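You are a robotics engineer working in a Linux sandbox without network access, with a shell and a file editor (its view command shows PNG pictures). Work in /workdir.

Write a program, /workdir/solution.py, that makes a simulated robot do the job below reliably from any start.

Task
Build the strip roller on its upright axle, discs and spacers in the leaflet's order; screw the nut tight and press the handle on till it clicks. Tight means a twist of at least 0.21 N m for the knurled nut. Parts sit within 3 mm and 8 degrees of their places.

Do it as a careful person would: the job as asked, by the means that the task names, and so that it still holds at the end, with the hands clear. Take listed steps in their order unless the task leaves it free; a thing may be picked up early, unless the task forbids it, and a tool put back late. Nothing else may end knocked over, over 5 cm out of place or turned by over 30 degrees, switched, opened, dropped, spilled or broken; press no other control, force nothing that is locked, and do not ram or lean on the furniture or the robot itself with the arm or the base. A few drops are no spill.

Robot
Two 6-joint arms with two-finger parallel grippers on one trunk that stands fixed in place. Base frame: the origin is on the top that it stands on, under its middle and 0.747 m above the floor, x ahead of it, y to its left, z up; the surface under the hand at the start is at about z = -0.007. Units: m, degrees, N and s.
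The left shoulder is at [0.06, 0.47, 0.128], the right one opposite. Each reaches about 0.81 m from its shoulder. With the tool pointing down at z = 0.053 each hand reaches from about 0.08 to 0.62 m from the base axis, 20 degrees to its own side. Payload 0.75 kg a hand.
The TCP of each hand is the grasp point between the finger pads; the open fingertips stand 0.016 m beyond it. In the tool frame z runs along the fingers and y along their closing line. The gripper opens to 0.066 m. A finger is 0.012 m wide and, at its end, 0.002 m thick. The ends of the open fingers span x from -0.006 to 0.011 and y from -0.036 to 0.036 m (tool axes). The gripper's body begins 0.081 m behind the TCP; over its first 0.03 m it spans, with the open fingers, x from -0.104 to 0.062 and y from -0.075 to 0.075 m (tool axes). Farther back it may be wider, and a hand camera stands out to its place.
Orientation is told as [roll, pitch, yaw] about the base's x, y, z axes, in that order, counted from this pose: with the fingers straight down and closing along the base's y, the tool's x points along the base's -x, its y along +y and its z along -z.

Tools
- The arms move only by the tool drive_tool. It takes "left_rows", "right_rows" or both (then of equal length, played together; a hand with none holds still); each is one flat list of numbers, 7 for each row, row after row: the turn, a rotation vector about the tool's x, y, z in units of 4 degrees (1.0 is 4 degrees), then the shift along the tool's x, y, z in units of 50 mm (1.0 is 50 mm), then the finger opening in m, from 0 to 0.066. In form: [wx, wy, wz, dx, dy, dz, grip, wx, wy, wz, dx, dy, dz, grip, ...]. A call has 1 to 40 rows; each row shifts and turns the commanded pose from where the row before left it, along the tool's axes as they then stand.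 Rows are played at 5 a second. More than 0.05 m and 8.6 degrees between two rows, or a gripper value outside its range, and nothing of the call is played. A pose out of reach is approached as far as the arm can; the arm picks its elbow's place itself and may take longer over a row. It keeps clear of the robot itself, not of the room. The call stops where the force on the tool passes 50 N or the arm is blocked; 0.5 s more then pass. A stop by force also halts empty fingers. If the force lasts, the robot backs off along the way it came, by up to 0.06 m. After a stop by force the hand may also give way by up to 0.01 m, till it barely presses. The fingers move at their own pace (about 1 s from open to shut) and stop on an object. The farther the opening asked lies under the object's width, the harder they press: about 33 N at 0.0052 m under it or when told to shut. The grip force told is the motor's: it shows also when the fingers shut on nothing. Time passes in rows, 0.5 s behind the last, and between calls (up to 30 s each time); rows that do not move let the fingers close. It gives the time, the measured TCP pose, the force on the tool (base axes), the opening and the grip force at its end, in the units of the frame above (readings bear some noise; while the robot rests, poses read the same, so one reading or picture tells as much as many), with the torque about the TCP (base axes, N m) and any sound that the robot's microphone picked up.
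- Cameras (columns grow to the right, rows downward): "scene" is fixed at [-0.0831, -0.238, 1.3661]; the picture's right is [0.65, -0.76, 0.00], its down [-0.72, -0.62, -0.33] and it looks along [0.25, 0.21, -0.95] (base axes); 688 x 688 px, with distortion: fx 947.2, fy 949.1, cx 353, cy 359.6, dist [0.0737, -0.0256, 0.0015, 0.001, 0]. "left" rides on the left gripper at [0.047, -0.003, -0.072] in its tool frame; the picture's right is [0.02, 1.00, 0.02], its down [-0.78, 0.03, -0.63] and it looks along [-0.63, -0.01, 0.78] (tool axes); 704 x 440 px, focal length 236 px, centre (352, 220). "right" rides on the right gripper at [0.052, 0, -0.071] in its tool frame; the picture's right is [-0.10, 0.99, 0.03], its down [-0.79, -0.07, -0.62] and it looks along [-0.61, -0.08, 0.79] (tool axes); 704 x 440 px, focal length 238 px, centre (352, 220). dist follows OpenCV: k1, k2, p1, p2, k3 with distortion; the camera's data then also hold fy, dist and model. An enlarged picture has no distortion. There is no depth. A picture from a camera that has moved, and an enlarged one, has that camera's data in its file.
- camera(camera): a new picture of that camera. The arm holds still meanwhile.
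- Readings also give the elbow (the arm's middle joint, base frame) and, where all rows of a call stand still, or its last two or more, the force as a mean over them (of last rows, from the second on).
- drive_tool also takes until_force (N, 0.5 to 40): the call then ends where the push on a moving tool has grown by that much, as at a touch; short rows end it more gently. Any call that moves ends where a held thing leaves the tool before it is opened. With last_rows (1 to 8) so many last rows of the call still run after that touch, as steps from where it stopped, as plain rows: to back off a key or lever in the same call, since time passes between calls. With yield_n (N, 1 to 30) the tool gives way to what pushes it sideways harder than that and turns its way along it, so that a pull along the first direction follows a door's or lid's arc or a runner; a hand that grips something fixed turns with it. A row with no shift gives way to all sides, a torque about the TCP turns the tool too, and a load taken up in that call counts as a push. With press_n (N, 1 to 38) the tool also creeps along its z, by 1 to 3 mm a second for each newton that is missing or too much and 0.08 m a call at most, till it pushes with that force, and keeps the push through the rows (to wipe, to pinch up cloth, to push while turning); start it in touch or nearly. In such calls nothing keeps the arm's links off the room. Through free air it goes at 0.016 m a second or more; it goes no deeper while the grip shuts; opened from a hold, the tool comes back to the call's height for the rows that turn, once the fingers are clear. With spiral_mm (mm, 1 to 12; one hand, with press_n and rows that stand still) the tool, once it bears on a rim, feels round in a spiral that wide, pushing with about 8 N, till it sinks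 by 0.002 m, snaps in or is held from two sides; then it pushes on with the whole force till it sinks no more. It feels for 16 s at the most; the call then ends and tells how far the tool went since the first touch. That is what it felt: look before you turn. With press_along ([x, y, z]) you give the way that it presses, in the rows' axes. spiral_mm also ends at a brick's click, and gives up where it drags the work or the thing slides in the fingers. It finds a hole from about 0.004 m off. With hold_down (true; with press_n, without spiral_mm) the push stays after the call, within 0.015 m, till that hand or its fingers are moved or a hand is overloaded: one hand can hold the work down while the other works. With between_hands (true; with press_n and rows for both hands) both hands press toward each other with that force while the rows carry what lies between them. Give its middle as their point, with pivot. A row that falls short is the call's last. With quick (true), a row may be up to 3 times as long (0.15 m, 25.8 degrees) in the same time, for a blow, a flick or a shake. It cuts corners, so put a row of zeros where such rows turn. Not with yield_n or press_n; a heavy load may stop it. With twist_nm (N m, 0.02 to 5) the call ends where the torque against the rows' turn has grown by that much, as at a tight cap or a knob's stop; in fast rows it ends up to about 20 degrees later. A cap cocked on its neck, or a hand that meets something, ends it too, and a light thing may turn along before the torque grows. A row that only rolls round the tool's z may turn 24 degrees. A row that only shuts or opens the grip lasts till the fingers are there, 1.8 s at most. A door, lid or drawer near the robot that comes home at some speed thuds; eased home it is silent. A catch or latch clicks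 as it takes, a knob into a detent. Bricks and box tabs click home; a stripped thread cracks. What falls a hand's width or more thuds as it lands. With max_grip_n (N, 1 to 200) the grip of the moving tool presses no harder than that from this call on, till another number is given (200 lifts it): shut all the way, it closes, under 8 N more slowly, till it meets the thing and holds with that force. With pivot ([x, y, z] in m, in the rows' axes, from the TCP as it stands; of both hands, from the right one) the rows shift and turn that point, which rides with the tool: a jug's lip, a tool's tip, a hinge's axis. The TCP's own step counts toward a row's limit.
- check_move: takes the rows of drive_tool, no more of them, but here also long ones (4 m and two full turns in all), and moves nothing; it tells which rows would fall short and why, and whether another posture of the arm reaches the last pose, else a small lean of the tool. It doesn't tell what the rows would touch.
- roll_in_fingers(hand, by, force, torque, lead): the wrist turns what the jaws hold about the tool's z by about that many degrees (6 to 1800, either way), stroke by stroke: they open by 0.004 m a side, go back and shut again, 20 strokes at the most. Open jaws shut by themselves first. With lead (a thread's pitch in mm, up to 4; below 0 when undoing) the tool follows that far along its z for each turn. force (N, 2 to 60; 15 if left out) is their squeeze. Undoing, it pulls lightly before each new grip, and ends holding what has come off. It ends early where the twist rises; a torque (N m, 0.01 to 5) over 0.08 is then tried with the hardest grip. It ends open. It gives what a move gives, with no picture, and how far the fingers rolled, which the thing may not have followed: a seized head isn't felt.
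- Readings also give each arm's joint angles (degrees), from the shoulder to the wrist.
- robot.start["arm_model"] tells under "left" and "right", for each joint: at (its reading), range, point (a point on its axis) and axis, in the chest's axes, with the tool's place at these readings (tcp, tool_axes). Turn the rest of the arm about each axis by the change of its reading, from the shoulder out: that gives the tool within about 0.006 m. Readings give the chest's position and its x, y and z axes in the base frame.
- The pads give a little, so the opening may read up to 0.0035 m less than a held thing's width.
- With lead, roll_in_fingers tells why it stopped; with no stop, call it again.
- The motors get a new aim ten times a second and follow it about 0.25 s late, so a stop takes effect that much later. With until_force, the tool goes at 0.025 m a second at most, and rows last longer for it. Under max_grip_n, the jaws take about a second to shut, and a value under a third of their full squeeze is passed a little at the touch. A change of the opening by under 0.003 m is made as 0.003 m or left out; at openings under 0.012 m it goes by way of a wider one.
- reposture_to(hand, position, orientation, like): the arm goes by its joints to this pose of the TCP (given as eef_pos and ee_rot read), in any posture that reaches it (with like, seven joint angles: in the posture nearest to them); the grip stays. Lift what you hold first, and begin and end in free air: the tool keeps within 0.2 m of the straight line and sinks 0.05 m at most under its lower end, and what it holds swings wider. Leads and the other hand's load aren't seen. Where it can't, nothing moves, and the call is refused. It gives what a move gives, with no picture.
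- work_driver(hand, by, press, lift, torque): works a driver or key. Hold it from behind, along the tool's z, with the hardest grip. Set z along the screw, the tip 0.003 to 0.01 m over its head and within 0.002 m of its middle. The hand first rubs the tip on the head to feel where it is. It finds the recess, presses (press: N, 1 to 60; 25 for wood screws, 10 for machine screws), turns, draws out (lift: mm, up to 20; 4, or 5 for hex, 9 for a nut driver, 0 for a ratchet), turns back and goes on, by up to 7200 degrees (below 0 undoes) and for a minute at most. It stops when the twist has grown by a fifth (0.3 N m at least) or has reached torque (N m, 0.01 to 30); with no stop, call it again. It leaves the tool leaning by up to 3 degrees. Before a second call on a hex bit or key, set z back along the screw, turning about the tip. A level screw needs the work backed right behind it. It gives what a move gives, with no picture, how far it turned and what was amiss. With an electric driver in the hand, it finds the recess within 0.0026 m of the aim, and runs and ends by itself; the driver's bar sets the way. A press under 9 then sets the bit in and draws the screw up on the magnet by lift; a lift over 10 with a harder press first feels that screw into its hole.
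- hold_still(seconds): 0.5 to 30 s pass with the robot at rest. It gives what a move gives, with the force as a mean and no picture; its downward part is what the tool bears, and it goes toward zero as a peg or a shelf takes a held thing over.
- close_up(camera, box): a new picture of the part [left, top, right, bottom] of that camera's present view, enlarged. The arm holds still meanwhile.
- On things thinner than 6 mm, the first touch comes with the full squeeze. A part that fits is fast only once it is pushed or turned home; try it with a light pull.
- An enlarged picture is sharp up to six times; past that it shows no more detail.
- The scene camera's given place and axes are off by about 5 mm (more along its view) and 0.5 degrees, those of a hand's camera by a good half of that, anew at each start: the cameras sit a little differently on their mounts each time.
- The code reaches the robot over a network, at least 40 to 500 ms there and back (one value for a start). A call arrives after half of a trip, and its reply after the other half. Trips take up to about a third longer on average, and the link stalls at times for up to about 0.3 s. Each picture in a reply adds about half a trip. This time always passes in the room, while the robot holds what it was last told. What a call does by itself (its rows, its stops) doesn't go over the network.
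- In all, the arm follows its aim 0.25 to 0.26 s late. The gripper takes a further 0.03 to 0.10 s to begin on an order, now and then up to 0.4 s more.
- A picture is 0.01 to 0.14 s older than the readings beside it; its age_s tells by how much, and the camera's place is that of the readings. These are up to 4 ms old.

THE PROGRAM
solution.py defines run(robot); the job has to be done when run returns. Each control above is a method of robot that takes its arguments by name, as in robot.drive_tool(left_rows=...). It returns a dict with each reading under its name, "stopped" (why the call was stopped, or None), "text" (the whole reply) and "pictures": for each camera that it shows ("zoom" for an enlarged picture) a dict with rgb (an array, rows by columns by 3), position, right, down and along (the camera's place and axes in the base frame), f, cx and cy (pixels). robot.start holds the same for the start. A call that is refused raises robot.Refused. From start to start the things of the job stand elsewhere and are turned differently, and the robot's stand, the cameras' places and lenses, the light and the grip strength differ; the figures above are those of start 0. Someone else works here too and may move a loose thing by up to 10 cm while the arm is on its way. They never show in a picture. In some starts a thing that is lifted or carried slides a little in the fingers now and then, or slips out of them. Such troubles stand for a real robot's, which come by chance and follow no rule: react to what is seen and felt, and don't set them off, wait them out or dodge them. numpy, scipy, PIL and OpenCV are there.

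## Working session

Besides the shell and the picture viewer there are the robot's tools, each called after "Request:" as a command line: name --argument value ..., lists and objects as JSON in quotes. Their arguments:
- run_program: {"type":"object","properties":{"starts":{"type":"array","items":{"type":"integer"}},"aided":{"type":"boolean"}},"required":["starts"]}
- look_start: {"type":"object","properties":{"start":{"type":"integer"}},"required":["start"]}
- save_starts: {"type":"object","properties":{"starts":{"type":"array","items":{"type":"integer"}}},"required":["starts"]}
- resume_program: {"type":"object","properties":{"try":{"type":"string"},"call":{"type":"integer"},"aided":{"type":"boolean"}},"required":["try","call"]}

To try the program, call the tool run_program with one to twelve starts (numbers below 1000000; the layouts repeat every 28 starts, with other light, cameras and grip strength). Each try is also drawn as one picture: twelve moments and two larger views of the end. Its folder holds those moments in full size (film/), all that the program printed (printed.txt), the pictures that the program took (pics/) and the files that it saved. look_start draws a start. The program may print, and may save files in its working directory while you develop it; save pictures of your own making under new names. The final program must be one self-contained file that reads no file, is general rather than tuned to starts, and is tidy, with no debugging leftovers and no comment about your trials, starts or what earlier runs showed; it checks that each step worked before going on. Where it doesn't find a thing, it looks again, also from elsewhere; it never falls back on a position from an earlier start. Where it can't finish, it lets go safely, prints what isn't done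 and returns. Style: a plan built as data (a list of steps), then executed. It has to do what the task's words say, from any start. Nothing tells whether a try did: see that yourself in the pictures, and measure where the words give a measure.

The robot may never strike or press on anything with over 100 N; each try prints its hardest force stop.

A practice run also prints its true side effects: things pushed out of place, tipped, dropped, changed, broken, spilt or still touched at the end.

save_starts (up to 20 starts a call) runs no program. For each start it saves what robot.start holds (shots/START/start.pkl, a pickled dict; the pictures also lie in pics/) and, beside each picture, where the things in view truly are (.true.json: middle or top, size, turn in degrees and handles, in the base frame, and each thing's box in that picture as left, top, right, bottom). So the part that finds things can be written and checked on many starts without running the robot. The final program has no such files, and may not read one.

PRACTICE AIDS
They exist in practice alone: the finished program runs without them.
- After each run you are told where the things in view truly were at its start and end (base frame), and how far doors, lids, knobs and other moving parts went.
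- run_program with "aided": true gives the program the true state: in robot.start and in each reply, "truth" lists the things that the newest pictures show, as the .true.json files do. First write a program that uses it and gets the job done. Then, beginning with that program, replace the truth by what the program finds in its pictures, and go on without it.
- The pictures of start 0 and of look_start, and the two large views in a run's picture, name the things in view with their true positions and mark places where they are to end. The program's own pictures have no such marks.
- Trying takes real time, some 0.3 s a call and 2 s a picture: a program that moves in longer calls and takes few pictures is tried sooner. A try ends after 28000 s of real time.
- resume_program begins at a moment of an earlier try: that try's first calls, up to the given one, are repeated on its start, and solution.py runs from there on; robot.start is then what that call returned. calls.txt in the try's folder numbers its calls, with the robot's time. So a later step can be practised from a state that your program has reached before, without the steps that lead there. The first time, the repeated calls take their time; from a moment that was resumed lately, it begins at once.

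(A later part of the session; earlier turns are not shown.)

Request:
run_program --starts '[84,85,86,87,88,89,90,91,92,93,94,95]' --aided true

```text
start 84: the program ran to its end; ended at 1503 s after 773 calls; force stops 0; side effects: none; picture: runs/023_start84/film.png
truly, at the start (base frame, m): end collar middle [0.306, -0.065, -0.003], turned 25.0 degrees; fluted disc middle [0.249, 0.217, 0.014], turned 71.0 degrees; wide spacer middle [0.467, -0.253, 0.005], turned 122.0 degrees; fluted disc middle [0.263, 0.29, 0.014], turned -88.0 degrees; narrow spacer middle [0.446, 0.097, -0.001], turned 154.0 degrees; fluted disc middle [0.279, 0.368, 0.014], turned -89.0 degrees; narrow spacer middle [0.45, -0.025, -0.001], turned 50.0 degrees; fluted disc middle [0.327, 0.2, 0.014], turned 87.0 degrees; wide spacer middle [0.252, -0.228, 0.005], turned -4.0 degrees; fluted disc middle [0.34, 0.274, 0.014], turned 99.0 degrees; narrow spacer middle [0.216, 0.061, -0.001], turned -140.0 degrees; fluted disc middle [0.355, 0.35, 0.014], turned -86.0 degrees; narrow spacer middle [0.321, -0.25, -0.001], turned -95.0 degrees; fluted disc middle [0.404, 0.185, 0.014], turned 76.0 degrees; end collar middle [0.423, -0.194, -0.003], turned 82.0 degrees; knurled nut middle [0.128, -0.086, -0.002], turned 156.0 degrees
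truly, at the end (base frame, m): end collar middle [0.342, 0.038, 0.076], turned -74.0 degrees; fluted disc middle [0.343, 0.037, 0.13], turned -51.0 degrees; wide spacer middle [0.342, 0.037, 0.162], turned 40.0 degrees; fluted disc middle [0.343, 0.037, 0.176], turned 136.0 degrees; narrow spacer middle [0.343, 0.037, 0.121], turned 170.0 degrees; fluted disc middle [0.342, 0.037, 0.211], turned 136.0 degrees; narrow spacer middle [0.342, 0.037, 0.138], turned 43.0 degrees; fluted disc middle [0.342, 0.037, 0.112], turned 127.0 degrees; wide spacer middle [0.342, 0.038, 0.098], turned 140.0 degrees; fluted disc middle [0.342, 0.037, 0.147], turned 163.0 degrees; narrow spacer middle [0.342, 0.037, 0.185], turned -98.0 degrees; fluted disc middle [0.342, 0.037, 0.194], turned -20.0 degrees; narrow spacer middle [0.342, 0.037, 0.202], turned 157.0 degrees; fluted disc middle [0.343, 0.038, 0.083], turned 124.0 degrees; end collar middle [0.342, 0.037, 0.218], turned -151.0 degrees; knurled nut middle [0.342, 0.037, 0.227], turned 27.0 degrees
The strip roller is built.

start 85: the program ran to its end; ended at 1825 s after 849 calls; force stops 0; side effects: none; picture: runs/023_start85/film.png
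truly, at the start (base frame, m): end collar middle [0.183, 0.09, -0.001], turned -63.0 degrees; fluted disc middle [0.308, 0.199, 0.016], turned -67.0 degrees; wide spacer middle [0.36, -0.068, 0.007], turned -22.0 degrees; fluted disc middle [0.307, 0.272, 0.016], turned -96.0 degrees; narrow spacer middle [0.301, -0.069, 0.001], turned 180.0 degrees; fluted disc middle [0.304, 0.348, 0.016], turned 87.0 degrees; narrow spacer middle [0.152, -0.129, 0.001], turned 163.0 degrees; fluted disc middle [0.386, 0.2, 0.016], turned 82.0 degrees; wide spacer middle [0.363, -0.014, 0.007], turned 31.0 degrees; fluted disc middle [0.382, 0.275, 0.016], turned 57.0 degrees; narrow spacer middle [0.399, -0.146, 0.001], turned -140.0 degrees; fluted disc middle [0.381, 0.348, 0.016], turned 95.0 degrees; narrow spacer middle [0.202, 0.23, 0.001], turned 24.0 degrees; fluted disc middle [0.463, 0.202, 0.016], turned 109.0 degrees; end collar middle [0.501, -0.276, -0.001], turned -58.0 degrees; knurled nut middle [0.46, 0.107, 0.001], turned -142.0 degrees
truly, at the end (base frame, m): end collar middle [0.342, 0.079, 0.077], turned -165.0 degrees; fluted disc middle [0.342, 0.079, 0.083], turned -31.0 degrees; wide spacer middle [0.342, 0.08, 0.16], turned -56.0 degrees; fluted disc middle [0.342, 0.08, 0.146], turned 131.0 degrees; narrow spacer middle [0.342, 0.08, 0.12], turned 161.0 degrees; fluted disc middle [0.342, 0.08, 0.191], turned -46.0 degrees; fluted disc middle [0.342, 0.08, 0.112], turned 118.0 degrees; wide spacer middle [0.342, 0.08, 0.098], turned 4.0 degrees; fluted disc middle [0.341, 0.08, 0.174], turned 111.0 degrees; narrow spacer middle [0.342, 0.08, 0.183], turned -146.0 degrees; fluted disc middle [0.342, 0.08, 0.208], turned -39.0 degrees; fluted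 disc middle [0.342, 0.08, 0.129], turned 51.0 degrees; end collar middle [0.342, 0.08, 0.214], turned -78.0 degrees; knurled nut middle [0.342, 0.08, 0.224], turned 50.0 degrees; roller handle middle [0.342, 0.08, 0.262], turned -90.0 degrees; press barrel middle [0.433, -0.409, 0.058], turned -75.0 degrees
slide on wide spacer: the wide spacer is no longer where it was
slide on wide spacer: the wide spacer is no longer where it was
slide on collar: the collar is no longer where it was
The strip roller is built.

start 86: the program ran to its end; ended at 1670 s after 806 calls; force stops 0; side effects: none; picture: runs/023_start86/film.png
truly, at the start (base frame, m): end collar middle [0.327, 0.125, 0.004], turned -78.0 degrees; fluted disc middle [0.34, 0.299, 0.019], turned 68.0 degrees; wide spacer middle [0.385, 0.076, 0.011], turned 49.0 degrees; fluted disc middle [0.339, 0.369, 0.019], turned 95.0 degrees; narrow spacer middle [0.474, 0.081, 0.005], turned -80.0 degrees; fluted disc middle [0.34, 0.441, 0.019], turned 59.0 degrees; narrow spacer middle [0.359, -0.029, 0.005], turned -150.0 degrees; fluted disc middle [0.415, 0.3, 0.019], turned -90.0 degrees; wide spacer middle [0.479, 0.195, 0.011], turned 81.0 degrees; fluted disc middle [0.414, 0.37, 0.019], turned -95.0 degrees; narrow spacer middle [0.415, -0.026, 0.005], turned -147.0 degrees; fluted disc middle [0.411, 0.441, 0.019], turned 95.0 degrees; narrow spacer middle [0.173, 0.087, 0.005], turned 161.0 degrees; fluted disc middle [0.489, 0.3, 0.019], turned -90.0 degrees; end collar middle [0.186, 0.285, 0.004], turned -2.0 degrees; knurled nut middle [0.347, -0.122, 0.005], turned -46.0 degrees
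truly, at the end (base frame, m): end collar middle [0.389, 0.194, 0.077], turned -155.0 degrees; fluted disc middle [0.389, 0.194, 0.11], turned 155.0 degrees; wide spacer middle [0.389, 0.194, 0.156], turned 7.0 degrees; fluted disc middle [0.389, 0.194, 0.169], turned -37.0 degrees; fluted disc middle [0.389, 0.194, 0.201], turned -73.0 degrees; fluted disc middle [0.389, 0.193, 0.083], turned -71.0 degrees; wide spacer middle [0.389, 0.194, 0.097], turned -148.0 degrees; fluted disc middle [0.389, 0.194, 0.142], turned -26.0 degrees; narrow spacer middle [0.389, 0.194, 0.134], turned -170.0 degrees; fluted disc middle [0.389, 0.194, 0.185], turned 160.0 degrees; fluted disc middle [0.39, 0.194, 0.126], turned -148.0 degrees; end collar middle [0.389, 0.194, 0.207], turned -92.0 degrees; knurled nut middle [0.389, 0.194, 0.216], turned 142.0 degrees; roller handle middle [0.389, 0.194, 0.252], turned 173.0 degrees; sev press leaflet middle [0.578, -0.501, 0.142], turned -96.0 degrees; press barrel middle [0.404, -0.314, 0.058], turned -62.0 degrees
slide on narrow spacer: the narrow spacer is no longer where it was
The strip roller is built.

start 87: the program ran to its end; ended at 1727 s after 843 calls; force stops 0; side effects: none; picture: runs/023_start87/film.png
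truly, at the start (base frame, m): end collar middle [0.391, -0.167, 0.001], turned 108.0 degrees; fluted disc middle [0.266, 0.212, 0.017], turned 110.0 degrees; wide spacer middle [0.237, -0.022, 0.009], turned -35.0 degrees; fluted disc middle [0.277, 0.282, 0.017], turned 75.0 degrees; narrow spacer middle [0.23, -0.203, 0.003], turned -76.0 degrees; fluted disc middle [0.285, 0.351, 0.017], turned -77.0 degrees; narrow spacer middle [0.33, -0.085, 0.003], turned -79.0 degrees; fluted disc middle [0.34, 0.205, 0.017], turned 74.0 degrees; wide spacer middle [0.411, -0.007, 0.009], turned -177.0 degrees; fluted disc middle [0.346, 0.273, 0.017], turned -87.0 degrees; narrow spacer middle [0.215, -0.289, 0.003], turned -141.0 degrees; fluted disc middle [0.357, 0.344, 0.017], turned 83.0 degrees; narrow spacer middle [0.222, 0.1, 0.003], turned 130.0 degrees; fluted disc middle [0.412, 0.195, 0.017], turned -82.0 degrees; end collar middle [0.335, -0.247, 0.001], turned 78.0 degrees; knurled nut middle [0.455, -0.068, 0.003], turned 178.0 degrees
truly, at the end (base frame, m): fluted disc middle [0.341, 0.039, 0.123], turned 142.0 degrees; wide spacer middle [0.341, 0.039, 0.094], turned 0.0 degrees; fluted disc middle [0.341, 0.039, 0.166], turned -51.0 degrees; fluted disc middle [0.341, 0.039, 0.198], turned 137.0 degrees; narrow spacer middle [0.341, 0.039, 0.115], turned -136.0 degrees; fluted disc middle [0.341, 0.039, 0.08], turned 133.0 degrees; wide spacer middle [0.341, 0.04, 0.153], turned 101.0 degrees; fluted disc middle [0.341, 0.039, 0.139], turned -32.0 degrees; fluted disc middle [0.341, 0.039, 0.182], turned 146.0 degrees; fluted disc middle [0.341, 0.039, 0.107], turned -27.0 degrees; end collar middle [0.341, 0.039, 0.204], turned 121.0 degrees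; knurled nut middle [0.341, 0.04, 0.213], turned 25.0 degrees; roller handle middle [0.341, 0.04, 0.248], turned -88.0 degrees; press barrel middle [0.453, -0.38, 0.058], turned -112.0 degrees; press lid middle [0.32, -0.417, 0.007], turned -91.0 degrees; sealing ring middle [0.365, -0.519, 0.001], turned -83.0 degrees
The strip roller is built.

start 88: the program ran to its end; ended at 1621 s after 833 calls; force stops 0; side effects: none; picture: runs/023_start88/film.png
truly, at the start (base frame, m): end collar middle [0.455, 0.16, -0.002], turned -134.0 degrees; fluted disc middle [0.214, 0.237, 0.013], turned -91.0 degrees; wide spacer middle [0.402, 0.032, 0.005], turned -156.0 degrees; fluted disc middle [0.216, 0.309, 0.013], turned -114.0 degrees; narrow spacer middle [0.353, -0.016, -0.001], turned -168.0 degrees; fluted disc middle [0.219, 0.38, 0.013], turned -87.0 degrees; narrow spacer middle [0.291, 0.137, -0.001], turned 50.0 degrees; fluted disc middle [0.288, 0.237, 0.013], turned 75.0 degrees; wide spacer middle [0.261, -0.06, 0.005], turned -78.0 degrees; fluted disc middle [0.292, 0.307, 0.013], turned 95.0 degrees; fluted disc middle [0.293, 0.378, 0.013], turned 95.0 degrees; narrow spacer middle [0.383, -0.1, -0.001], turned -124.0 degrees; fluted disc middle [0.362, 0.234, 0.013], turned 108.0 degrees; end collar middle [0.442, -0.219, -0.002], turned -85.0 degrees; knurled nut middle [0.502, -0.139, -0.001], turned -61.0 degrees; roller handle middle [0.229, 0.118, 0.005], turned -132.0 degrees
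truly, at the end (base frame, m): end collar middle [0.377, 0.114, 0.071], turned -42.0 degrees; fluted disc middle [0.378, 0.114, 0.121], turned 157.0 degrees; fluted disc middle [0.378, 0.114, 0.196], turned 143.0 degrees; fluted disc middle [0.378, 0.114, 0.105], turned 140.0 degrees; wide spacer middle [0.378, 0.114, 0.091], turned -32.0 degrees; narrow spacer middle [0.378, 0.113, 0.172], turned -101.0 degrees; fluted disc middle [0.377, 0.114, 0.077], turned -146.0 degrees; end collar middle [0.378, 0.114, 0.202], turned -103.0 degrees; knurled nut middle [0.378, 0.114, 0.211], turned -172.0 degrees; roller handle middle [0.378, 0.114, 0.247], turned 174.0 degrees; press barrel middle [0.432, -0.398, 0.05], turned -130.0 degrees; sealing ring middle [0.321, -0.443, -0.002], turned -112.0 degrees; fine sev die middle [0.214, -0.47, -0.001], turned -53.0 degrees; sev press leaflet middle [0.577, -0.578, 0.118], turned -95.0 degrees; peg board middle [0.291, 0.308, 0.007], turned -92.0 degrees; press lid middle [0.349, -0.271, 0.002], turned -55.0 degrees
slide on nut: the nut is no longer where it was
The strip roller is built.

start 89: the program ran to its end; ended at 1621 s after 814 calls; force stops 0; side effects: none; picture: runs/023_start89/film.png
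truly, at the start (base frame, m): end collar middle [0.354, -0.325, -0.002], turned -87.0 degrees; fluted disc middle [0.253, 0.133, 0.014], turned 120.0 degrees; wide spacer middle [0.404, -0.113, 0.006], turned 77.0 degrees; fluted disc middle [0.239, 0.207, 0.014], turned -93.0 degrees; narrow spacer middle [0.059, -0.201, 0.0], turned 132.0 degrees; fluted disc middle [0.222, 0.279, 0.014], turned 108.0 degrees; narrow spacer middle [0.178, -0.018, 0.0], turned 143.0 degrees; fluted disc middle [0.329, 0.148, 0.014], turned 104.0 degrees; wide spacer middle [0.449, -0.108, 0.006], turned -119.0 degrees; fluted disc middle [0.313, 0.223, 0.014], turned -62.0 degrees; narrow spacer middle [0.429, -0.02, 0.0], turned -150.0 degrees; fluted disc middle [0.299, 0.294, 0.014], turned -49.0 degrees; narrow spacer middle [0.527, -0.246, 0.0], turned -9.0 degrees; fluted disc middle [0.405, 0.166, 0.014], turned -79.0 degrees; end collar middle [0.48, -0.013, -0.002], turned 34.0 degrees; knurled nut middle [0.262, -0.186, -0.001], turned -140.0 degrees
truly, at the end (base frame, m): end collar middle [0.355, -0.009, 0.213], turned 44.0 degrees; fluted disc middle [0.355, -0.009, 0.11], turned 80.0 degrees; wide spacer middle [0.355, -0.009, 0.096], turned 110.0 degrees; fluted disc middle [0.355, -0.009, 0.173], turned 139.0 degrees; fluted disc middle [0.355, -0.009, 0.206], turned -150.0 degrees; fluted disc middle [0.355, -0.009, 0.082], turned 3.0 degrees; wide spacer middle [0.355, -0.009, 0.158], turned -147.0 degrees; fluted disc middle [0.355, -0.009, 0.144], turned -28.0 degrees; narrow spacer middle [0.355, -0.009, 0.119], turned 134.0 degrees; fluted disc middle [0.355, -0.008, 0.189], turned 34.0 degrees; narrow spacer middle [0.355, -0.009, 0.181], turned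 -54.0 degrees; fluted disc middle [0.355, -0.009, 0.127], turned -8.0 degrees; end collar middle [0.355, -0.009, 0.075], turned 14.0 degrees; knurled nut middle [0.355, -0.009, 0.222], turned 82.0 degrees; roller handle middle [0.355, -0.009, 0.26], turned -83.0 degrees; press barrel middle [0.475, -0.401, 0.058], turned -79.0 degrees
The strip roller is built.

start 90: the program ran to its end; ended at 1632 s after 838 calls; force stops 0; side effects: none; picture: runs/023_start90/film.png
truly, at the start (base frame, m): end collar middle [0.294, -0.223, 0.001], turned 50.0 degrees; fluted disc middle [0.229, 0.117, 0.018], turned 80.0 degrees; wide spacer middle [0.363, -0.269, 0.009], turned 146.0 degrees; fluted disc middle [0.23, 0.194, 0.018], turned -97.0 degrees; narrow spacer middle [0.318, -0.357, 0.003], turned 89.0 degrees; fluted disc middle [0.232, 0.272, 0.018], turned 90.0 degrees; narrow spacer middle [0.208, -0.257, 0.003], turned 31.0 degrees; fluted disc middle [0.309, 0.116, 0.018], turned -93.0 degrees; wide spacer middle [0.423, -0.054, 0.009], turned -176.0 degrees; fluted disc middle [0.313, 0.194, 0.018], turned -80.0 degrees; narrow spacer middle [0.338, -0.161, 0.003], turned -126.0 degrees; fluted disc middle [0.314, 0.27, 0.018], turned -94.0 degrees; narrow spacer middle [0.237, -0.005, 0.003], turned -122.0 degrees; fluted disc middle [0.391, 0.116, 0.018], turned -114.0 degrees; end collar middle [0.274, -0.097, 0.001], turned -159.0 degrees; knurled nut middle [0.139, 0.0, 0.002], turned -54.0 degrees
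truly, at the end (base frame, m): end collar middle [0.347, -0.028, 0.223], turned 157.0 degrees; fluted disc middle [0.348, -0.028, 0.135], turned 26.0 degrees; wide spacer middle [0.348, -0.028, 0.167], turned 91.0 degrees; fluted disc middle [0.348, -0.028, 0.182], turned -112.0 degrees; fluted disc middle [0.347, -0.028, 0.217], turned -42.0 degrees; fluted disc middle [0.348, -0.028, 0.088], turned -67.0 degrees; wide spacer middle [0.348, -0.028, 0.103], turned 99.0 degrees; fluted disc middle [0.347, -0.028, 0.152], turned 108.0 degrees; fluted disc middle [0.347, -0.028, 0.199], turned -11.0 degrees; fluted disc middle [0.347, -0.028, 0.117], turned -33.0 degrees; knurled nut middle [0.348, -0.028, 0.233], turned 52.0 degrees; roller handle middle [0.348, -0.028, 0.273], turned -176.0 degrees; press barrel middle [0.482, -0.458, 0.06], turned -81.0 degrees; press lid middle [0.387, -0.43, 0.006], turned -120.0 degrees; star die middle [0.255, -0.477, 0.002], turned -79.0 degrees; ribbon die middle [0.294, -0.416, 0.002], turned -63.0 degrees
slide on collar: the collar is no longer where it was
The strip roller is built.

start 91: the program ran to its end; ended at 1625 s after 843 calls; force stops 0; side effects: none; picture: runs/023_start91/film.png
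truly, at the start (base frame, m): end collar middle [0.15, 0.129, -0.002], turned 24.0 degrees; fluted disc middle [0.3, 0.178, 0.014], turned -94.0 degrees; wide spacer middle [0.396, -0.256, 0.006], turned -82.0 degrees; fluted disc middle [0.297, 0.248, 0.014], turned 115.0 degrees; narrow spacer middle [0.346, 0.12, 0.0], turned -121.0 degrees; fluted disc middle [0.294, 0.32, 0.014], turned 80.0 degrees; narrow spacer middle [0.295, -0.016, 0.0], turned -162.0 degrees; fluted disc middle [0.371, 0.181, 0.014], turned -79.0 degrees; wide spacer middle [0.323, -0.115, 0.006], turned -171.0 degrees; fluted disc middle [0.37, 0.252, 0.014], turned -80.0 degrees; narrow spacer middle [0.177, -0.135, 0.0], turned -30.0 degrees; fluted disc middle [0.367, 0.32, 0.014], turned -71.0 degrees; narrow spacer middle [0.241, -0.251, 0.0], turned -13.0 degrees; fluted disc middle [0.446, 0.184, 0.014], turned 96.0 degrees; end collar middle [0.298, 0.057, -0.002], turned 5.0 degrees; knurled nut middle [0.502, -0.168, 0.0], turned -162.0 degrees
truly, at the end (base frame, m): end collar middle [0.37, 0.035, 0.2], turned 145.0 degrees; fluted disc middle [0.37, 0.035, 0.104], turned 143.0 degrees; wide spacer middle [0.37, 0.035, 0.149], turned -170.0 degrees; fluted disc middle [0.37, 0.035, 0.163], turned 0.0 degrees; narrow spacer middle [0.37, 0.035, 0.112], turned -92.0 degrees; fluted disc middle [0.37, 0.035, 0.194], turned -57.0 degrees; narrow spacer middle [0.37, 0.035, 0.128], turned 163.0 degrees; fluted disc middle [0.37, 0.035, 0.077], turned -159.0 degrees; wide spacer middle [0.37, 0.035, 0.091], turned -179.0 degrees; fluted disc middle [0.37, 0.035, 0.136], turned -22.0 degrees; narrow spacer middle [0.37, 0.035, 0.186], turned -13.0 degrees; fluted disc middle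 [0.37, 0.035, 0.178], turned 2.0 degrees; narrow spacer middle [0.37, 0.035, 0.171], turned 110.0 degrees; fluted disc middle [0.37, 0.035, 0.12], turned -2.0 degrees; end collar middle [0.37, 0.035, 0.071], turned -80.0 degrees; knurled nut middle [0.37, 0.035, 0.209], turned -111.0 degrees
slide on narrow spacer: the narrow spacer is no longer where it was
The strip roller is built.

start 92: the program ran to its end; ended at 691 s after 276 calls; force stops 1, the hardest at 50 N; side effects: none; picture: runs/023_start92/film.png
truly, at the start (base frame, m): end collar middle [0.286, -0.043, -0.001], turned 124.0 degrees; fluted disc middle [0.267, 0.12, 0.016], turned -103.0 degrees; wide spacer middle [0.129, -0.194, 0.007], turned 64.0 degrees; fluted disc middle [0.261, 0.196, 0.016], turned -89.0 degrees; narrow spacer middle [0.37, -0.133, 0.001], turned -25.0 degrees; fluted disc middle [0.258, 0.273, 0.016], turned -99.0 degrees; narrow spacer middle [0.483, -0.157, 0.001], turned 177.0 degrees; fluted disc middle [0.347, 0.123, 0.016], turned 107.0 degrees; wide spacer middle [0.438, -0.138, 0.007], turned -115.0 degrees; fluted disc middle [0.343, 0.2, 0.016], turned 105.0 degrees; narrow spacer middle [0.317, -0.084, 0.001], turned -45.0 degrees; fluted disc middle [0.338, 0.279, 0.016], turned 100.0 degrees; narrow spacer middle [0.219, 0.05, 0.001], turned 108.0 degrees; fluted disc middle [0.428, 0.131, 0.016], turned 110.0 degrees; end collar middle [0.442, -0.024, -0.001], turned -7.0 degrees; knurled nut middle [0.451, 0.032, 0.0], turned -117.0 degrees
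truly, at the end (base frame, m): end collar middle [0.286, -0.043, -0.001], turned 124.0 degrees; fluted disc middle [0.267, 0.12, 0.016], turned -103.0 degrees; wide spacer middle [0.129, -0.194, 0.007], turned 64.0 degrees; fluted disc middle [0.261, 0.196, 0.016], turned -89.0 degrees; narrow spacer middle [0.37, -0.133, 0.001], turned -25.0 degrees; fluted disc middle [0.258, 0.273, 0.016], turned -99.0 degrees; narrow spacer middle [0.483, -0.157, 0.001], turned 177.0 degrees; fluted disc middle [0.347, 0.123, 0.016], turned 107.0 degrees; wide spacer middle [0.438, -0.138, 0.007], turned -115.0 degrees; fluted disc middle [0.343, 0.2, 0.016], turned 105.0 degrees; narrow spacer middle [0.317, -0.084, 0.001], turned -45.0 degrees; fluted disc middle [0.338, 0.279, 0.016], turned 100.0 degrees; narrow spacer middle [0.219, 0.05, 0.001], turned 108.0 degrees; fluted disc middle [0.428, 0.131, 0.016], turned 110.0 degrees; end collar middle [0.442, -0.024, -0.001], turned -7.0 degrees; knurled nut middle [0.451, 0.032, 0.0], turned -117.0 degrees
make room around axle: the right hand was stopped: stopped in row 4 (right hand): the arm was blocked (hand on something outside); the commanded pose is now the measured one
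make room around axle: the fingers did not get around the collar
make room around axle: the right hand was stopped: stopped in row 4 (right hand): the arm was blocked (hand on something outside); the commanded pose is now the measured one
make room around axle: the fingers did not get around the collar
make room around axle: the fingers did not get around the collar
make room around axle: the right hand was stopped: stopped in row 5 (right hand): the force on the tool passed its limit at 50 N (the readings are from after the stop); the commanded pose is now the measured one
make room around axle: the right hand was stopped: stopped in row 4 (right hand): the arm was blocked (hand on something outside); the commanded pose is now the measured one
make room around axle: the fingers did not get around the collar
Not done: make room around axle, slide on collar, slide on disc, slide on wide spacer, slide on disc, slide on narrow spacer, slide on disc, slide on narrow spacer, slide on disc, slide on wide spacer, slide on disc, slide on narrow spacer, slide on disc, slide on narrow spacer, slide on disc, slide on collar, slide on nut, screw down nut, tighten nut, slide on handle, press home handle

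start 93: the program ran to its end; ended at 1668 s after 834 calls; force stops 0; side effects: none; picture: runs/023_start93/film.png
truly, at the start (base frame, m): end collar middle [0.453, -0.032, -0.006], turned 9.0 degrees; fluted disc middle [0.275, 0.104, 0.011], turned 120.0 degrees; wide spacer middle [0.288, -0.32, 0.002], turned -25.0 degrees; fluted disc middle [0.261, 0.18, 0.011], turned 111.0 degrees; narrow spacer middle [0.487, -0.097, -0.004], turned -27.0 degrees; fluted disc middle [0.245, 0.253, 0.011], turned 112.0 degrees; narrow spacer middle [0.432, -0.156, -0.004], turned 131.0 degrees; fluted disc middle [0.353, 0.12, 0.011], turned 122.0 degrees; wide spacer middle [0.314, -0.097, 0.002], turned -78.0 degrees; fluted disc middle [0.338, 0.195, 0.011], turned 91.0 degrees; narrow spacer middle [0.254, -0.189, -0.004], turned 99.0 degrees; fluted disc middle [0.322, 0.268, 0.011], turned -87.0 degrees; narrow spacer middle [0.172, -0.037, -0.004], turned 11.0 degrees; fluted disc middle [0.433, 0.136, 0.011], turned -56.0 degrees; end collar middle [0.451, -0.308, -0.006], turned 104.0 degrees; knurled nut middle [0.119, -0.051, -0.004], turned -130.0 degrees
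truly, at the end (base frame, m): end collar middle [0.364, -0.048, 0.074], turned -68.0 degrees; fluted disc middle [0.364, -0.048, 0.11], turned 128.0 degrees; wide spacer middle [0.364, -0.048, 0.16], turned 103.0 degrees; fluted disc middle [0.364, -0.048, 0.174], turned 82.0 degrees; fluted disc middle [0.364, -0.049, 0.209], turned -174.0 degrees; fluted disc middle [0.364, -0.048, 0.081], turned 130.0 degrees; wide spacer middle [0.364, -0.048, 0.095], turned -39.0 degrees; fluted disc middle [0.364, -0.048, 0.145], turned 120.0 degrees; narrow spacer middle [0.364, -0.048, 0.183], turned -165.0 degrees; fluted disc middle [0.364, -0.048, 0.192], turned 9.0 degrees; narrow spacer middle [0.364, -0.049, 0.2], turned -83.0 degrees; fluted disc middle [0.364, -0.048, 0.127], turned -169.0 degrees; end collar middle [0.364, -0.048, 0.216], turned -176.0 degrees; knurled nut middle [0.364, -0.048, 0.225], turned 72.0 degrees; roller handle middle [0.364, -0.048, 0.264], turned -83.0 degrees; press barrel middle [0.484, -0.544, 0.05], turned -52.0 degrees
slide on collar: the collar is no longer where it was
slide on collar: the right hand was stopped: stopped in row 6 (right hand): the held thing left the tool; the commanded pose is now the measured one
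slide on nut: the nut did not go over the axle's tip
The strip roller is built.

start 94: the program ran to its end; ended at 1715 s after 849 calls; force stops 0; side effects: none; picture: runs/023_start94/film.png
truly, at the start (base frame, m): end collar middle [0.18, -0.075, 0.0], turned 122.0 degrees; fluted disc middle [0.218, 0.158, 0.018], turned 115.0 degrees; wide spacer middle [0.216, 0.052, 0.009], turned 20.0 degrees; fluted disc middle [0.201, 0.235, 0.018], turned -83.0 degrees; narrow spacer middle [0.288, -0.108, 0.003], turned 33.0 degrees; fluted disc middle [0.188, 0.316, 0.018], turned 106.0 degrees; narrow spacer middle [0.341, -0.132, 0.003], turned 68.0 degrees; fluted disc middle [0.298, 0.174, 0.018], turned -68.0 degrees; wide spacer middle [0.241, -0.218, 0.009], turned 109.0 degrees; fluted disc middle [0.283, 0.253, 0.018], turned 85.0 degrees; narrow spacer middle [0.317, -0.262, 0.003], turned -23.0 degrees; fluted disc middle [0.267, 0.33, 0.018], turned -86.0 degrees; narrow spacer middle [0.442, -0.255, 0.003], turned -138.0 degrees; fluted disc middle [0.381, 0.19, 0.018], turned 89.0 degrees; end collar middle [0.422, 0.079, 0.0], turned -92.0 degrees; knurled nut middle [0.437, -0.158, 0.002], turned -150.0 degrees
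truly, at the end (base frame, m): end collar middle [0.357, 0.05, 0.231], turned 175.0 degrees; fluted disc middle [0.357, 0.05, 0.139], turned 19.0 degrees; fluted disc middle [0.358, 0.051, 0.188], turned 162.0 degrees; narrow spacer middle [0.357, 0.05, 0.13], turned 55.0 degrees; fluted disc middle [0.357, 0.05, 0.224], turned 0.0 degrees; narrow spacer middle [0.357, 0.05, 0.148], turned 48.0 degrees; fluted disc middle [0.357, 0.05, 0.09], turned -155.0 degrees; wide spacer middle [0.357, 0.051, 0.173], turned 134.0 degrees; fluted disc middle [0.357, 0.051, 0.157], turned -155.0 degrees; narrow spacer middle [0.357, 0.05, 0.197], turned 121.0 degrees; fluted disc middle [0.357, 0.051, 0.206], turned -2.0 degrees; narrow spacer middle [0.357, 0.05, 0.215], turned -23.0 degrees; fluted disc middle [0.357, 0.05, 0.121], turned 165.0 degrees; end collar middle [0.357, 0.05, 0.083], turned -99.0 degrees; knurled nut middle [0.357, 0.05, 0.241], turned -63.0 degrees; roller handle middle [0.357, 0.05, 0.282], turned -91.0 degrees
make room around axle: the fingers did not get around the collar
The strip roller is built.

start 95: the program ran to its end; ended at 1518 s after 806 calls; force stops 0; side effects: none; picture: runs/023_start95/film.png
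truly, at the start (base frame, m): end collar middle [0.225, -0.245, 0.003], turned 86.0 degrees; fluted disc middle [0.241, 0.153, 0.02], turned 96.0 degrees; wide spacer middle [0.404, -0.188, 0.011], turned 3.0 degrees; fluted disc middle [0.257, 0.23, 0.02], turned 68.0 degrees; narrow spacer middle [0.244, -0.155, 0.005], turned -97.0 degrees; fluted disc middle [0.273, 0.306, 0.02], turned -116.0 degrees; narrow spacer middle [0.087, -0.305, 0.005], turned 38.0 degrees; fluted disc middle [0.323, 0.139, 0.02], turned -118.0 degrees; wide spacer middle [0.191, -0.041, 0.011], turned -35.0 degrees; fluted disc middle [0.336, 0.215, 0.02], turned 54.0 degrees; narrow spacer middle [0.246, 0.001, 0.005], turned 24.0 degrees; fluted disc middle [0.354, 0.291, 0.02], turned 74.0 degrees; narrow spacer middle [0.408, -0.121, 0.005], turned -61.0 degrees; fluted disc middle [0.402, 0.122, 0.02], turned 74.0 degrees; end collar middle [0.395, -0.322, 0.003], turned 91.0 degrees; knurled nut middle [0.407, -0.062, 0.004], turned 138.0 degrees
truly, at the end (base frame, m): fluted disc middle [0.343, -0.015, 0.139], turned 61.0 degrees; fluted disc middle [0.343, -0.016, 0.187], turned -59.0 degrees; narrow spacer middle [0.343, -0.016, 0.196], turned -119.0 degrees; fluted disc middle [0.342, -0.016, 0.222], turned -24.0 degrees; fluted disc middle [0.343, -0.016, 0.121], turned -75.0 degrees; wide spacer middle [0.343, -0.016, 0.106], turned -77.0 degrees; fluted disc middle [0.343, -0.016, 0.157], turned -112.0 degrees; narrow spacer middle [0.343, -0.015, 0.13], turned 51.0 degrees; fluted disc middle [0.342, -0.016, 0.205], turned 155.0 degrees; narrow spacer middle [0.343, -0.016, 0.148], turned -112.0 degrees; fluted disc middle [0.342, -0.016, 0.091], turned 117.0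 degrees; end collar middle [0.342, -0.016, 0.229], turned -142.0 degrees; knurled nut middle [0.343, -0.015, 0.239], turned 32.0 degrees; roller handle middle [0.343, -0.015, 0.279], turned -84.0 degrees; press barrel middle [0.49, -0.442, 0.058], turned -51.0 degrees; press lid middle [0.381, -0.41, 0.008], turned -107.0 degrees
slide on wide spacer: the wide spacer is no longer where it was
The strip roller is built.
```

```bash
cd /workdir && cat lg.sh && wc -l runs/023_start92/log.txt && cut -c1-220 runs/023_start92/log.txt | head -150
```

```text
#!/bin/sh
# lg.sh RUN lo hi
awk -v a=$2 -v b=$3 '$1>=a && $1<=b' runs/$1/log.txt | grep -v "saved" | sed 's/EXC .*Trouble: /EXC /; s/EXC .*NoWay: /EXC /; s/  */ /g; s/\[ /[/g; s/array//g' | cut -d' ' -f1,3- | cut -c1-${4:-150}
48 runs/023_start92/log.txt
124 276s calibrated left 13 [0.4 1.1 2.1] 1.03 -5.54
159 402s calibrated right 13 [0.5 1.3 2.4] 1.03 -5.74
159 402s saved s0
159 402s pick collar [444.  -22.7  -1.6] right 130.0 35.0 51 -11.62
161 436s   place [-0.4  0.4 -0.4] 0.95
172 456s drive_tool ['stopped in row 4 (right hand): the arm was blocked (hand on something outside); the commanded pose is now the measured one']
172 456s EXC play | raise Trouble(f"the {self.name} hand was stopped: {reply['stopped']}") | <run_path>.Trouble: the right hand was stopped: stopped in row 4 (right hand): the arm was blocked (hand on something outside);
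172 456s saved exc
175 460s pick collar [443.6 -22.3  -2. ] left 240.0 35.0 51 -14.38
178 475s   place [ 0.8 -1.4  0.5] 0.96
189 492s   place [-0.5  1.4 -0.1] 0.97
189 492s   at [5.2 4.4 2.7] [23.  -8.2  8.9]
189 492s EXC  HOPELESS) | File "solution.py", line 2009, in move_aside | self.pick(best[0]) | File "solution.py", line 1843, in pick | raise Trouble(f"the fingers did not get around the {part.kind}") | <run_path>.Trouble
189 492s saved exc
191 497s pick collar [443.9 -22.4  -1.6] right 130.0 35.0 51 -16.48
194 512s   place [-0.2  0.1 -0.2] 0.93
205 531s drive_tool ['stopped in row 4 (right hand): the arm was blocked (hand on something outside); the commanded pose is now the measured one']
205 531s EXC play | raise Trouble(f"the {self.name} hand was stopped: {reply['stopped']}") | <run_path>.Trouble: the right hand was stopped: stopped in row 4 (right hand): the arm was blocked (hand on something outside);
205 531s saved exc
208 536s pick collar [443.7 -22.3  -1.9] left 240.0 35.0 51 -17.62
211 552s   place [-0.1 -2.2  0.1] 0.93
220 566s   place [ 0.4  1.9 -0.1] 0.97
220 566s   at [5.8 4.3 3.8] [15.2  0.3 16.9]
220 566s EXC  HOPELESS) | File "solution.py", line 2009, in move_aside | self.pick(best[0]) | File "solution.py", line 1843, in pick | raise Trouble(f"the fingers did not get around the {part.kind}") | <run_path>.Trouble
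220 566s saved exc
222 570s pick collar [443.9 -22.6  -1.8] right 130.0 35.0 51 -18.72
225 586s   place [-0.4  0.3 -0.2] 0.94
237 605s   place [0.  0.5 0.5] 0.95
237 605s   at [ 5.6 -2.3 14.3] [10.2 -9.2 19.4]
237 605s EXC  HOPELESS) | File "solution.py", line 2009, in move_aside | self.pick(best[0]) | File "solution.py", line 1843, in pick | raise Trouble(f"the fingers did not get around the {part.kind}") | <run_path>.Trouble
237 605s saved exc
239 609s pick collar [443.5 -21.8  -1.5] left 240.0 35.0 51 -20.09
240 614s drive_tool ['stopped in row 5 (right hand): the force on the tool passed its limit at 50 N (the readings are from after the stop); the commanded pose is now the measured one']
240 614s EXC  hand was stopped: {reply['stopped']}") | <run_path>.Trouble: the right hand was stopped: stopped in row 5 (right hand): the force on the tool passed its limit at 50 N (the readings are from after the stop);
240 614s saved exc
243 619s pick collar [443.5 -21.8  -1.5] right 130.0 35.0 51 -23.01
245 624s   place [ 0.1 -0.4 -0.5] 0.92
256 643s drive_tool ['stopped in row 4 (right hand): the arm was blocked (hand on something outside); the commanded pose is now the measured one']
256 643s EXC play | raise Trouble(f"the {self.name} hand was stopped: {reply['stopped']}") | <run_path>.Trouble: the right hand was stopped: stopped in row 4 (right hand): the arm was blocked (hand on something outside);
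256 643s saved exc
259 648s pick collar [443.6 -22.3  -2. ] left 240.0 35.0 51 -23.38
262 664s   place [ 0.5 -2.3  0.4] 0.93
273 680s   place [-0.7  2.2  0. ] 0.97
273 680s   at [5.3 5.  2.1] [23.9 -9.8 10.4]
273 680s EXC  HOPELESS) | File "solution.py", line 2009, in move_aside | self.pick(best[0]) | File "solution.py", line 1843, in pick | raise Trouble(f"the fingers did not get around the {part.kind}") | <run_path>.Trouble
273 680s saved exc
276 690s saved t21
276 690s finished 908.56 134.62
```

View /workdir/runs/023_start92/film.png

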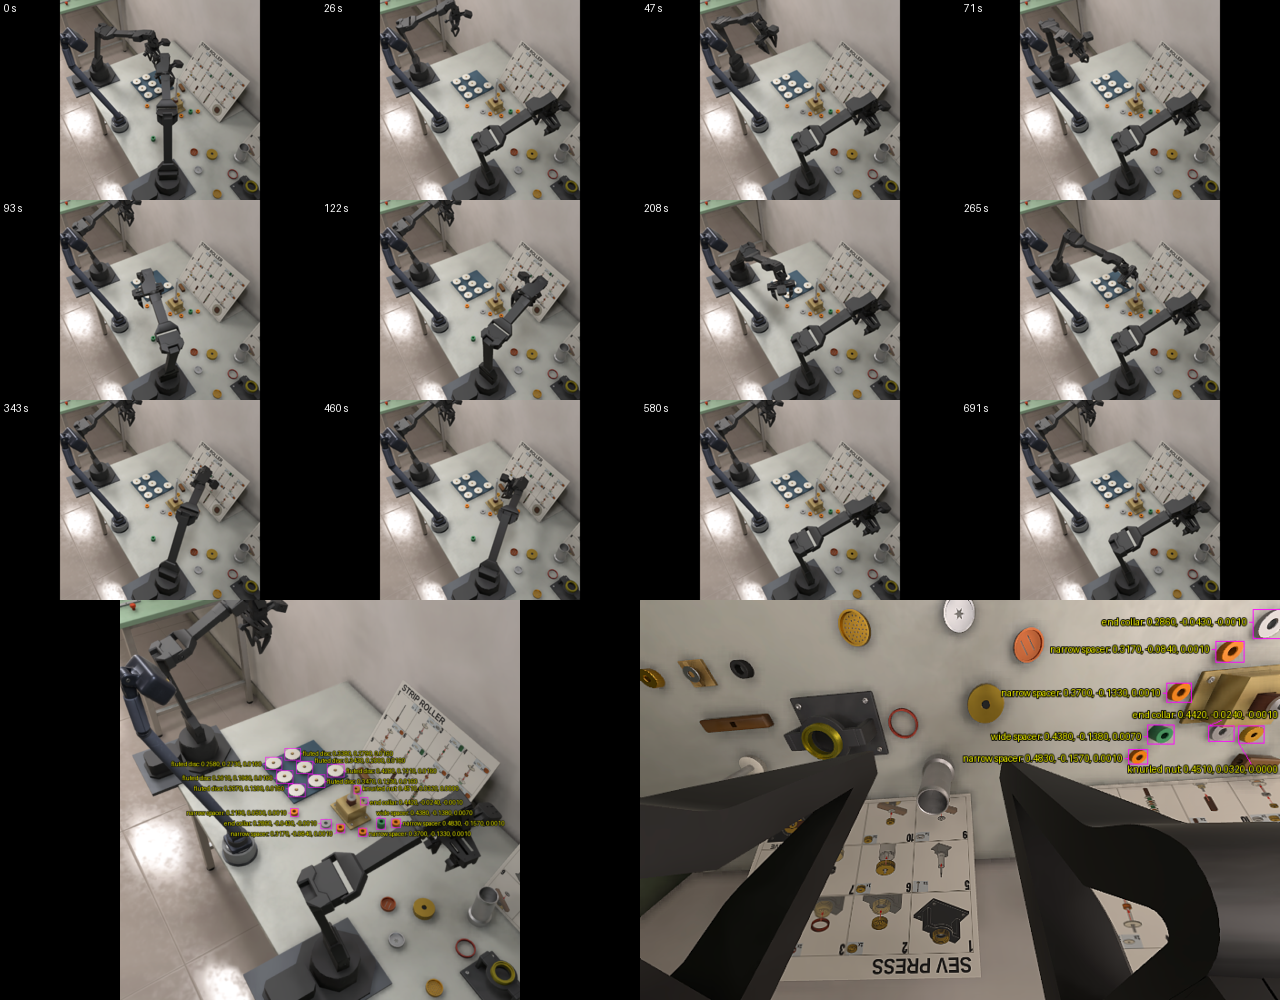

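```bash
cd /workdir && cat src/p5*.py
```

```text
# ----------------------------------------------------------------------------- moving a hand

SAG = np.radians([0, 1.5, 2.1, 1.8, 2.1, 0])  # how far each joint hangs, per metre of lever
FRICTION = np.radians([0.3, 0.54, 0.42, 0.18, 0.12, 0.28])  # how far each joint trails its aim
LONGEST_REACH = 0.59  # from shoulder to wrist, with the elbow still bent
BORNE = 14  # an upward force, beyond any friction, that tells of the hand resting on something
STIFFNESS = np.array([200, 195, 210, 85, 85, 20])  # of each joint, in N m per radian


class Hand(Arm):
    """Drives one arm through joint angles, making up for its sag and friction."""

    def __init__(self, robot, name):
        super().__init__(name, robot.start)
        self.robot, self.opening, self.load, self.heard_click = robot, OPEN, None, False
        self.lead = np.zeros(6)  # how far the aim is ahead of each joint, sag aside
        self.note(robot.start)

    def note(self, reply):
        p, R = self.read_pose(reply)
        self.reading = np.r_[p, rotvec(R)]
        self.width = reply[self.name + "_width"]
        self.force = np.array(reply[self.name + "_contact_force"])
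        self.torque = np.array(reply[self.name + "_wrist_torque"])
        self.heard_click |= bool(re.search("heard.*(click|snap)", reply["text"]))

    @property
    def q(self):
        return self.joints_at(self.reading)

    @property
    def pose(self):
        return self.forward(self.q)

    def allows(self, q):
        """Whether joint angles are within range, with neither elbow nor wrist quite straight."""
        margin = 3 * DEG + np.abs(self.errors[:6])
        inside = np.all((q > self.limits[0] + margin) & (q < self.limits[1] - margin), axis=-1)
        return inside & (q[..., 2] > 34 * DEG) & (q[..., 4] > 15 * DEG) & (np.abs(q[..., 3]) < 140 * DEG)

    def posture(self, bearing, radius, height, lean, roll=0.0, tilt=0.0):
        """Joint angles for a pose given from the shoulder; bearings count toward the other arm."""
        yaw = -self.side * np.asarray(bearing)
        p = self.shoulder * [1, 1, 0] + heading(yaw) * np.asarray(radius)[..., None] + np.multiply.outer(height, Z)
        R = about(2, yaw) @ about(0, self.side * tilt) @ about(1, -lean) @ about(2, self.side * roll) @ DOWN
        return self.inverse(p, R)

    def hover(self, p, R):
        """The pose above a grasp, with the wrist swung toward the shoulder where the arm is too short for it."""
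        p = p - 0.03 * R[..., 2] + 0.04 * Z
        wrist = p - HAND * R[..., 2] - self.shoulder
        excess = np.clip(norm(wrist) - LONGEST_REACH, 0, 0.02)[..., None]
        return p, rot(unit(np.cross(R[..., 2], wrist)) * excess / HAND) @ R

    def levers(self, q):
        """How the TCP moves with each joint."""
        q = np.asarray(q)[..., None, :]
        return (self.forward(q + 1e-5 * np.eye(6))[0] - self.forward(q)[0]) / 1e-5

    def sag(self, q):
        return -SAG * self.levers(q)[..., 2]

    def play(self, rows, **options):
        """Plays rows, and tells whether a force or twist asked for in the options ended them."""
        for first in range(0, len(rows), 40):
            flat = np.c_[rows, np.full(len(rows), self.opening)][first:first + 40].ravel().tolist()
            reply = self.robot.drive_tool(**{self.name + "_rows": flat}, **options)
            self.note(reply)
            if reply["stopped"]:
                # A stop at a touch keeps the aim on its line; any other makes the measured pose the aim.
                self.lead = self.sag(self.q) * ("until_force" not in options)
                if "until_force" in options or "twist_nm" in options:
                    return True
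                raise Trouble(f"the {self.name} hand was stopped: {reply['stopped']}")
        return False

    def follow(self, path, speed=1.0, touching=False, **options):
        """Moves through joint angles. While touching, the aim is kept however far the arm trails."""
        path = np.vstack([self.q, path])
        if path[1:, 2].min() < 20 * DEG or np.abs(np.diff(path, axis=0)).max() > 60 * DEG:
            raise Trouble(f"a pose is out of the {self.name} hand's reach")
        lengths = self.rows_through(path)
        lengths = np.max([norm(lengths[:, :3]) / 1.5, norm(lengths[:, 3:]) / 0.65,
                          np.abs(np.diff(path, axis=0)).max(axis=1) / (7 * DEG)], axis=0) / speed
        along = np.r_[0, np.cumsum(lengths + 1e-9)]
        k = np.arange(int(along[-1]) + 3 if along[-1] > 0.2 else 1) + 0.5
        paces = np.r_[0, np.cumsum(np.minimum(np.minimum(k, k[::-1]) / 2, 1))]
        path = np.array([np.interp(paces / paces[-1] * along[-1], along, joint) for joint in path.T]).T
        leads = [self.lead]
        for step in np.diff(path, axis=0):
            leads.append(np.clip(leads[-1] + 15 * step, -FRICTION, FRICTION))
        aims = path - self.sag(path) + leads
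        before = self.force, self.torque  #DBG
        if self.play(self.rows_through(aims), **options):
            return True
        moved(self.name, path, aims, self.q, before, (self.force, self.torque), touching, self.errors.copy())  #DBG
        self.lead = aims[-1] + self.sag(self.q) - self.q
        if not touching:
            gone = np.abs(self.q - path[0]) > 0.07 * DEG
            self.lead = np.where(gone, leads[-1], np.clip(self.lead, -FRICTION, FRICTION))
            if norm(self.forward(self.q)[0] - self.forward(path[-1])[0]) > 0.03:
                raise Trouble(f"the {self.name} hand did not get where it was sent")
        return False

    def lead_by(self, lead):
        """Eases the aim over to a given distance from where the joints stand."""
        count = int(np.abs(lead - self.lead).sum() / (3 * DEG)) + 2
        aims = self.q - self.sag(self.q) + np.linspace(self.lead, lead, count)
        self.play(self.rows_through(aims))
        self.lead = aims[-1] + self.sag(self.q) - self.q

    def push(self, p, R, force):
        """Leans on what the tool touches at this pose, with about this force."""
        self.lead_by(self.inverse(p, R) - self.q + self.levers(self.q) @ force / STIFFNESS)

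    def relax(self):
        if np.any(np.abs(self.lead[:3]) > FRICTION[:3] + 0.2 * DEG):
            self.lead_by(np.zeros(6))

    def rows_through(self, path):
        p, R = self.as_read(path)
        back = np.swapaxes(R[:-1], 1, 2)
        return np.c_[rotvec(back @ R[1:]) / (4 * DEG), apply(back, np.diff(p, axis=0)) / 0.05]

    def move(self, p, R, speed=0.4, **options):
        """Moves the tool on a straight line."""
        start, turn = self.pose
        share = np.linspace(0, 1, 21)[1:, None]
        path = self.inverse(start + share * (p - start), rot(share * rotvec(R @ turn.T)) @ turn)
        return self.follow(path, speed, **options)

    def settle(self, p, R, tolerance):
        """Moves to a pose, and again till it is within tolerance along x, y and z or rests on something."""
        for _ in range(8):
            if norm((self.pose[0] - p) / tolerance) < 1 and norm(rotvec(self.pose[1] @ R.T)) < 0.8 * DEG:
                break
            self.move(p, R)
            if self.force[2] > BORNE:
                break

    def grip(self, opening, force=200):
        self.opening = opening
        self.play(np.zeros((2, 6)), max_grip_n=force)

    def has_in_view(self, points):
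        """Whether the camera sees points, given in tool axes, past the fingers and what they hold."""
        c, C = self.true_mount()

        def project(p):
            v = (p - c) @ C
            return v[..., :2] / np.maximum(v[..., 2:], 1e-3)

        seen = np.all(np.abs(project(points)) < [1.3, 0.85], axis=-1)
        for body in [self.load.points()] + [(FINGER_WEDGE + self.width / 2 * Y) * [1, side, 1] for side in (-1, 1)]:
            sides = ConvexHull(project(body)).equations
            seen &= np.max(project(points) @ sides[:, :2].T + sides[:, 2], axis=-1) > 0.06
        return seen

    def look(self, points=None):
        """A new picture. It also tells the hand's pose more exactly than a move's reply does."""
        view = take_picture(self.robot, self, self.reading, points)
        self.reading = view.reading
        return view


def take_picture(robot, carrier, reading, points=None):
    """A new picture, enlarged to just hold the points if any are given."""
    if points is None:
        return View(carrier, robot.camera(camera=carrier.name)["pictures"][carrier.name])
    whole = View(carrier, robot.start["pictures"][carrier.name])
    whole.reading = reading
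    pixels = np.clip(whole.update().project(points), 0, whole.size)
    size = whole.size * np.clip(np.max(np.ptp(pixels, axis=0) / whole.size), 1 / 6, 1)
    low = np.clip((pixels.min(axis=0) + pixels.max(axis=0) - size) / 2, 0, whole.size - size)
    box = [int(round(edge)) for edge in (*low, *(low + size))]
    return View(carrier, robot.close_up(camera=carrier.name, box=box)["pictures"]["zoom"])


def around(point, radius):
    return point + radius * unit(box_points([-1] * 3, [1] * 3, 1))


# ----------------------------------------------------------------------------- keeping clear

def hand_spheres(width):
    """Spheres (x, y, z, radius) that cover the gripper, in tool axes."""
    back = np.array([0, 0.007, 0.016, 0.028, 0.043, 0.062, 0.082])
    radius = 0.005 + 0.23 * back
    fingers = [np.c_[np.full(7, 0.003), side * (width / 2 + radius - 0.002), 0.012 - back, radius] for side in (-1, 1)]
    rail = [[x, y, -0.098, 0.022] for x in (-0.015, 0.012) for y in np.linspace(-0.058, 0.058, 5)]
    cameras = [[-0.083, 0, -0.108, 0.029], [-0.05, 0, -0.115, 0.018], [0.054, 0, -0.08, 0.015]]
    return np.vstack(fingers + [rail, cameras, [[0, 0, z, 0.04] for z in (-0.135, -0.17, -0.2)]])


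class Obstacles:
    """Points on everything that a hand has to keep clear of, above the table."""

    AMPLE = 0.035

    def __init__(self, points, table):
        self.tree, self.table = cKDTree(points, compact_nodes=False, balanced_tree=False), table

    def distance(self, points, limit=0.08):
        return np.minimum(self.tree.query(points, distance_upper_bound=limit)[0], limit)

    def gaps(self, hand, q, fine=False, width=None):
        """The least gap around hand, load and forearm, for each row of joint angles.

        Overlaps count threefold. So do the fingers' gaps in fine work, where they may come down to the table.
        """
        spheres = hand_spheres(max(hand.width, hand.opening) if width is None else width)
        if hand.load is not None and not fine:
            spheres = np.vstack([spheres, np.insert(hand.load.points(), 3, 0.002, axis=1)])
        elbow, wrist, p, R = hand.links(q)
        forearm = wrist[:, None] + np.linspace(0.15, 1, 6)[:, None] * (elbow - wrist)[:, None]
        centres = np.concatenate([p[:, None] + spheres[:, :3] @ np.swapaxes(R, 1, 2), forearm], axis=1)
        radii = np.r_[spheres[:, 3], np.full(6, 0.04)]
        exact = fine & (radii < 0.012)
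        gaps = np.minimum(self.distance(centres), np.where(exact, 1.0, centres[..., 2] - self.table)) - radii
        upper = (elbow - hand.shoulder)[:, None]
        offsets = centres[:, :-6] - hand.shoulder
        share = np.clip(np.sum(offsets * upper, axis=-1, keepdims=True) / norm(UPPER_ARM) ** 2, 0, 1)
        gaps[:, :-6] = np.minimum(gaps[:, :-6], norm(offsets - share * upper) - 0.05 - radii[:-6])
        return np.minimum(np.min(gaps * np.where(exact | (gaps < 0), 3, 1), axis=1), self.AMPLE)

    def clearance(self, hand, q, **options):
        """The gaps for joint angles of any leading shape; -1 where the arm cannot be."""
        valid = hand.allows(q)
        least = np.full(valid.shape, -1.0)
        least[valid] = self.gaps(hand, q[valid], **options)
        return least

    def route(self, hand, goal, rooms):
        """Joint angles that lead to the goal with the first of the given amounts of room that there is."""
        ends = np.array([hand.q, goal])
        p, R = hand.forward(ends)
        inward = unit((hand.shoulder - p) * [1, 1, 0])
        near = [hand.inverse(p + up * Z - back * R[..., 2] + home * inward, R)
                for up in (0, 0.05, 0.12, 0.22) for back in (0, 0.06) for home in (0, 0.08)][1:]
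        rng = np.random.default_rng(0)
        bearings = np.sort(-hand.side * ends[:, 0]) + [-0.3, 0.3]
        far = hand.posture(*rng.uniform([bearings[0], 0.2, 0.12, 0], [bearings[1], 0.55, 0.44, 1.1], (160, 4)).T)
        far[:, 5] = rng.choice([*ends[:, 5], ends[:, 5].mean(), 0], len(far))
        nodes = np.vstack(near + [far])
        nodes = np.vstack([ends, nodes[self.clearance(hand, nodes) > 0.012]])
        at_ends = self.gaps(hand, ends)

        def passable(a, b, room):
            path = np.linspace(a, b, int(np.abs(b - a).max() / (1.5 * DEG)) + 3)
            away = norm(hand.forward(path)[0][:, None] - p) + 0.03 * norm(path[:, None] - ends)
            needed = np.minimum(np.min(at_ends + 0.15 * away, axis=1) - 0.004, room)
            return np.all((self.gaps(hand, path) >= needed) | (away[:, 0] < 0.015))

        for room in rooms:
            lengths = norm((nodes[:, None] - nodes) * [1, 1, 1, 0.4, 0.4, 0.2]) + 0.05
            for _ in range(300):
                before = dijkstra(lengths, indices=0, return_predecessors=True)[1]
                if before[1] < 0:
                    break
                stops = [1]
                while stops[0] != 0:
                    stops.insert(0, before[stops[0]])
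                blocked = [(a, b) for a, b in zip(stops, stops[1:]) if not passable(nodes[a], nodes[b], room)]
                if not blocked:
                    return np.vstack([np.linspace(nodes[a], nodes[b], 40) for a, b in zip(stops, stops[1:])])
                for a, b in blocked:
                    lengths[a, b] = lengths[b, a] = 0
        raise NoWay(f"there is no free way for the {hand.name} hand")
```

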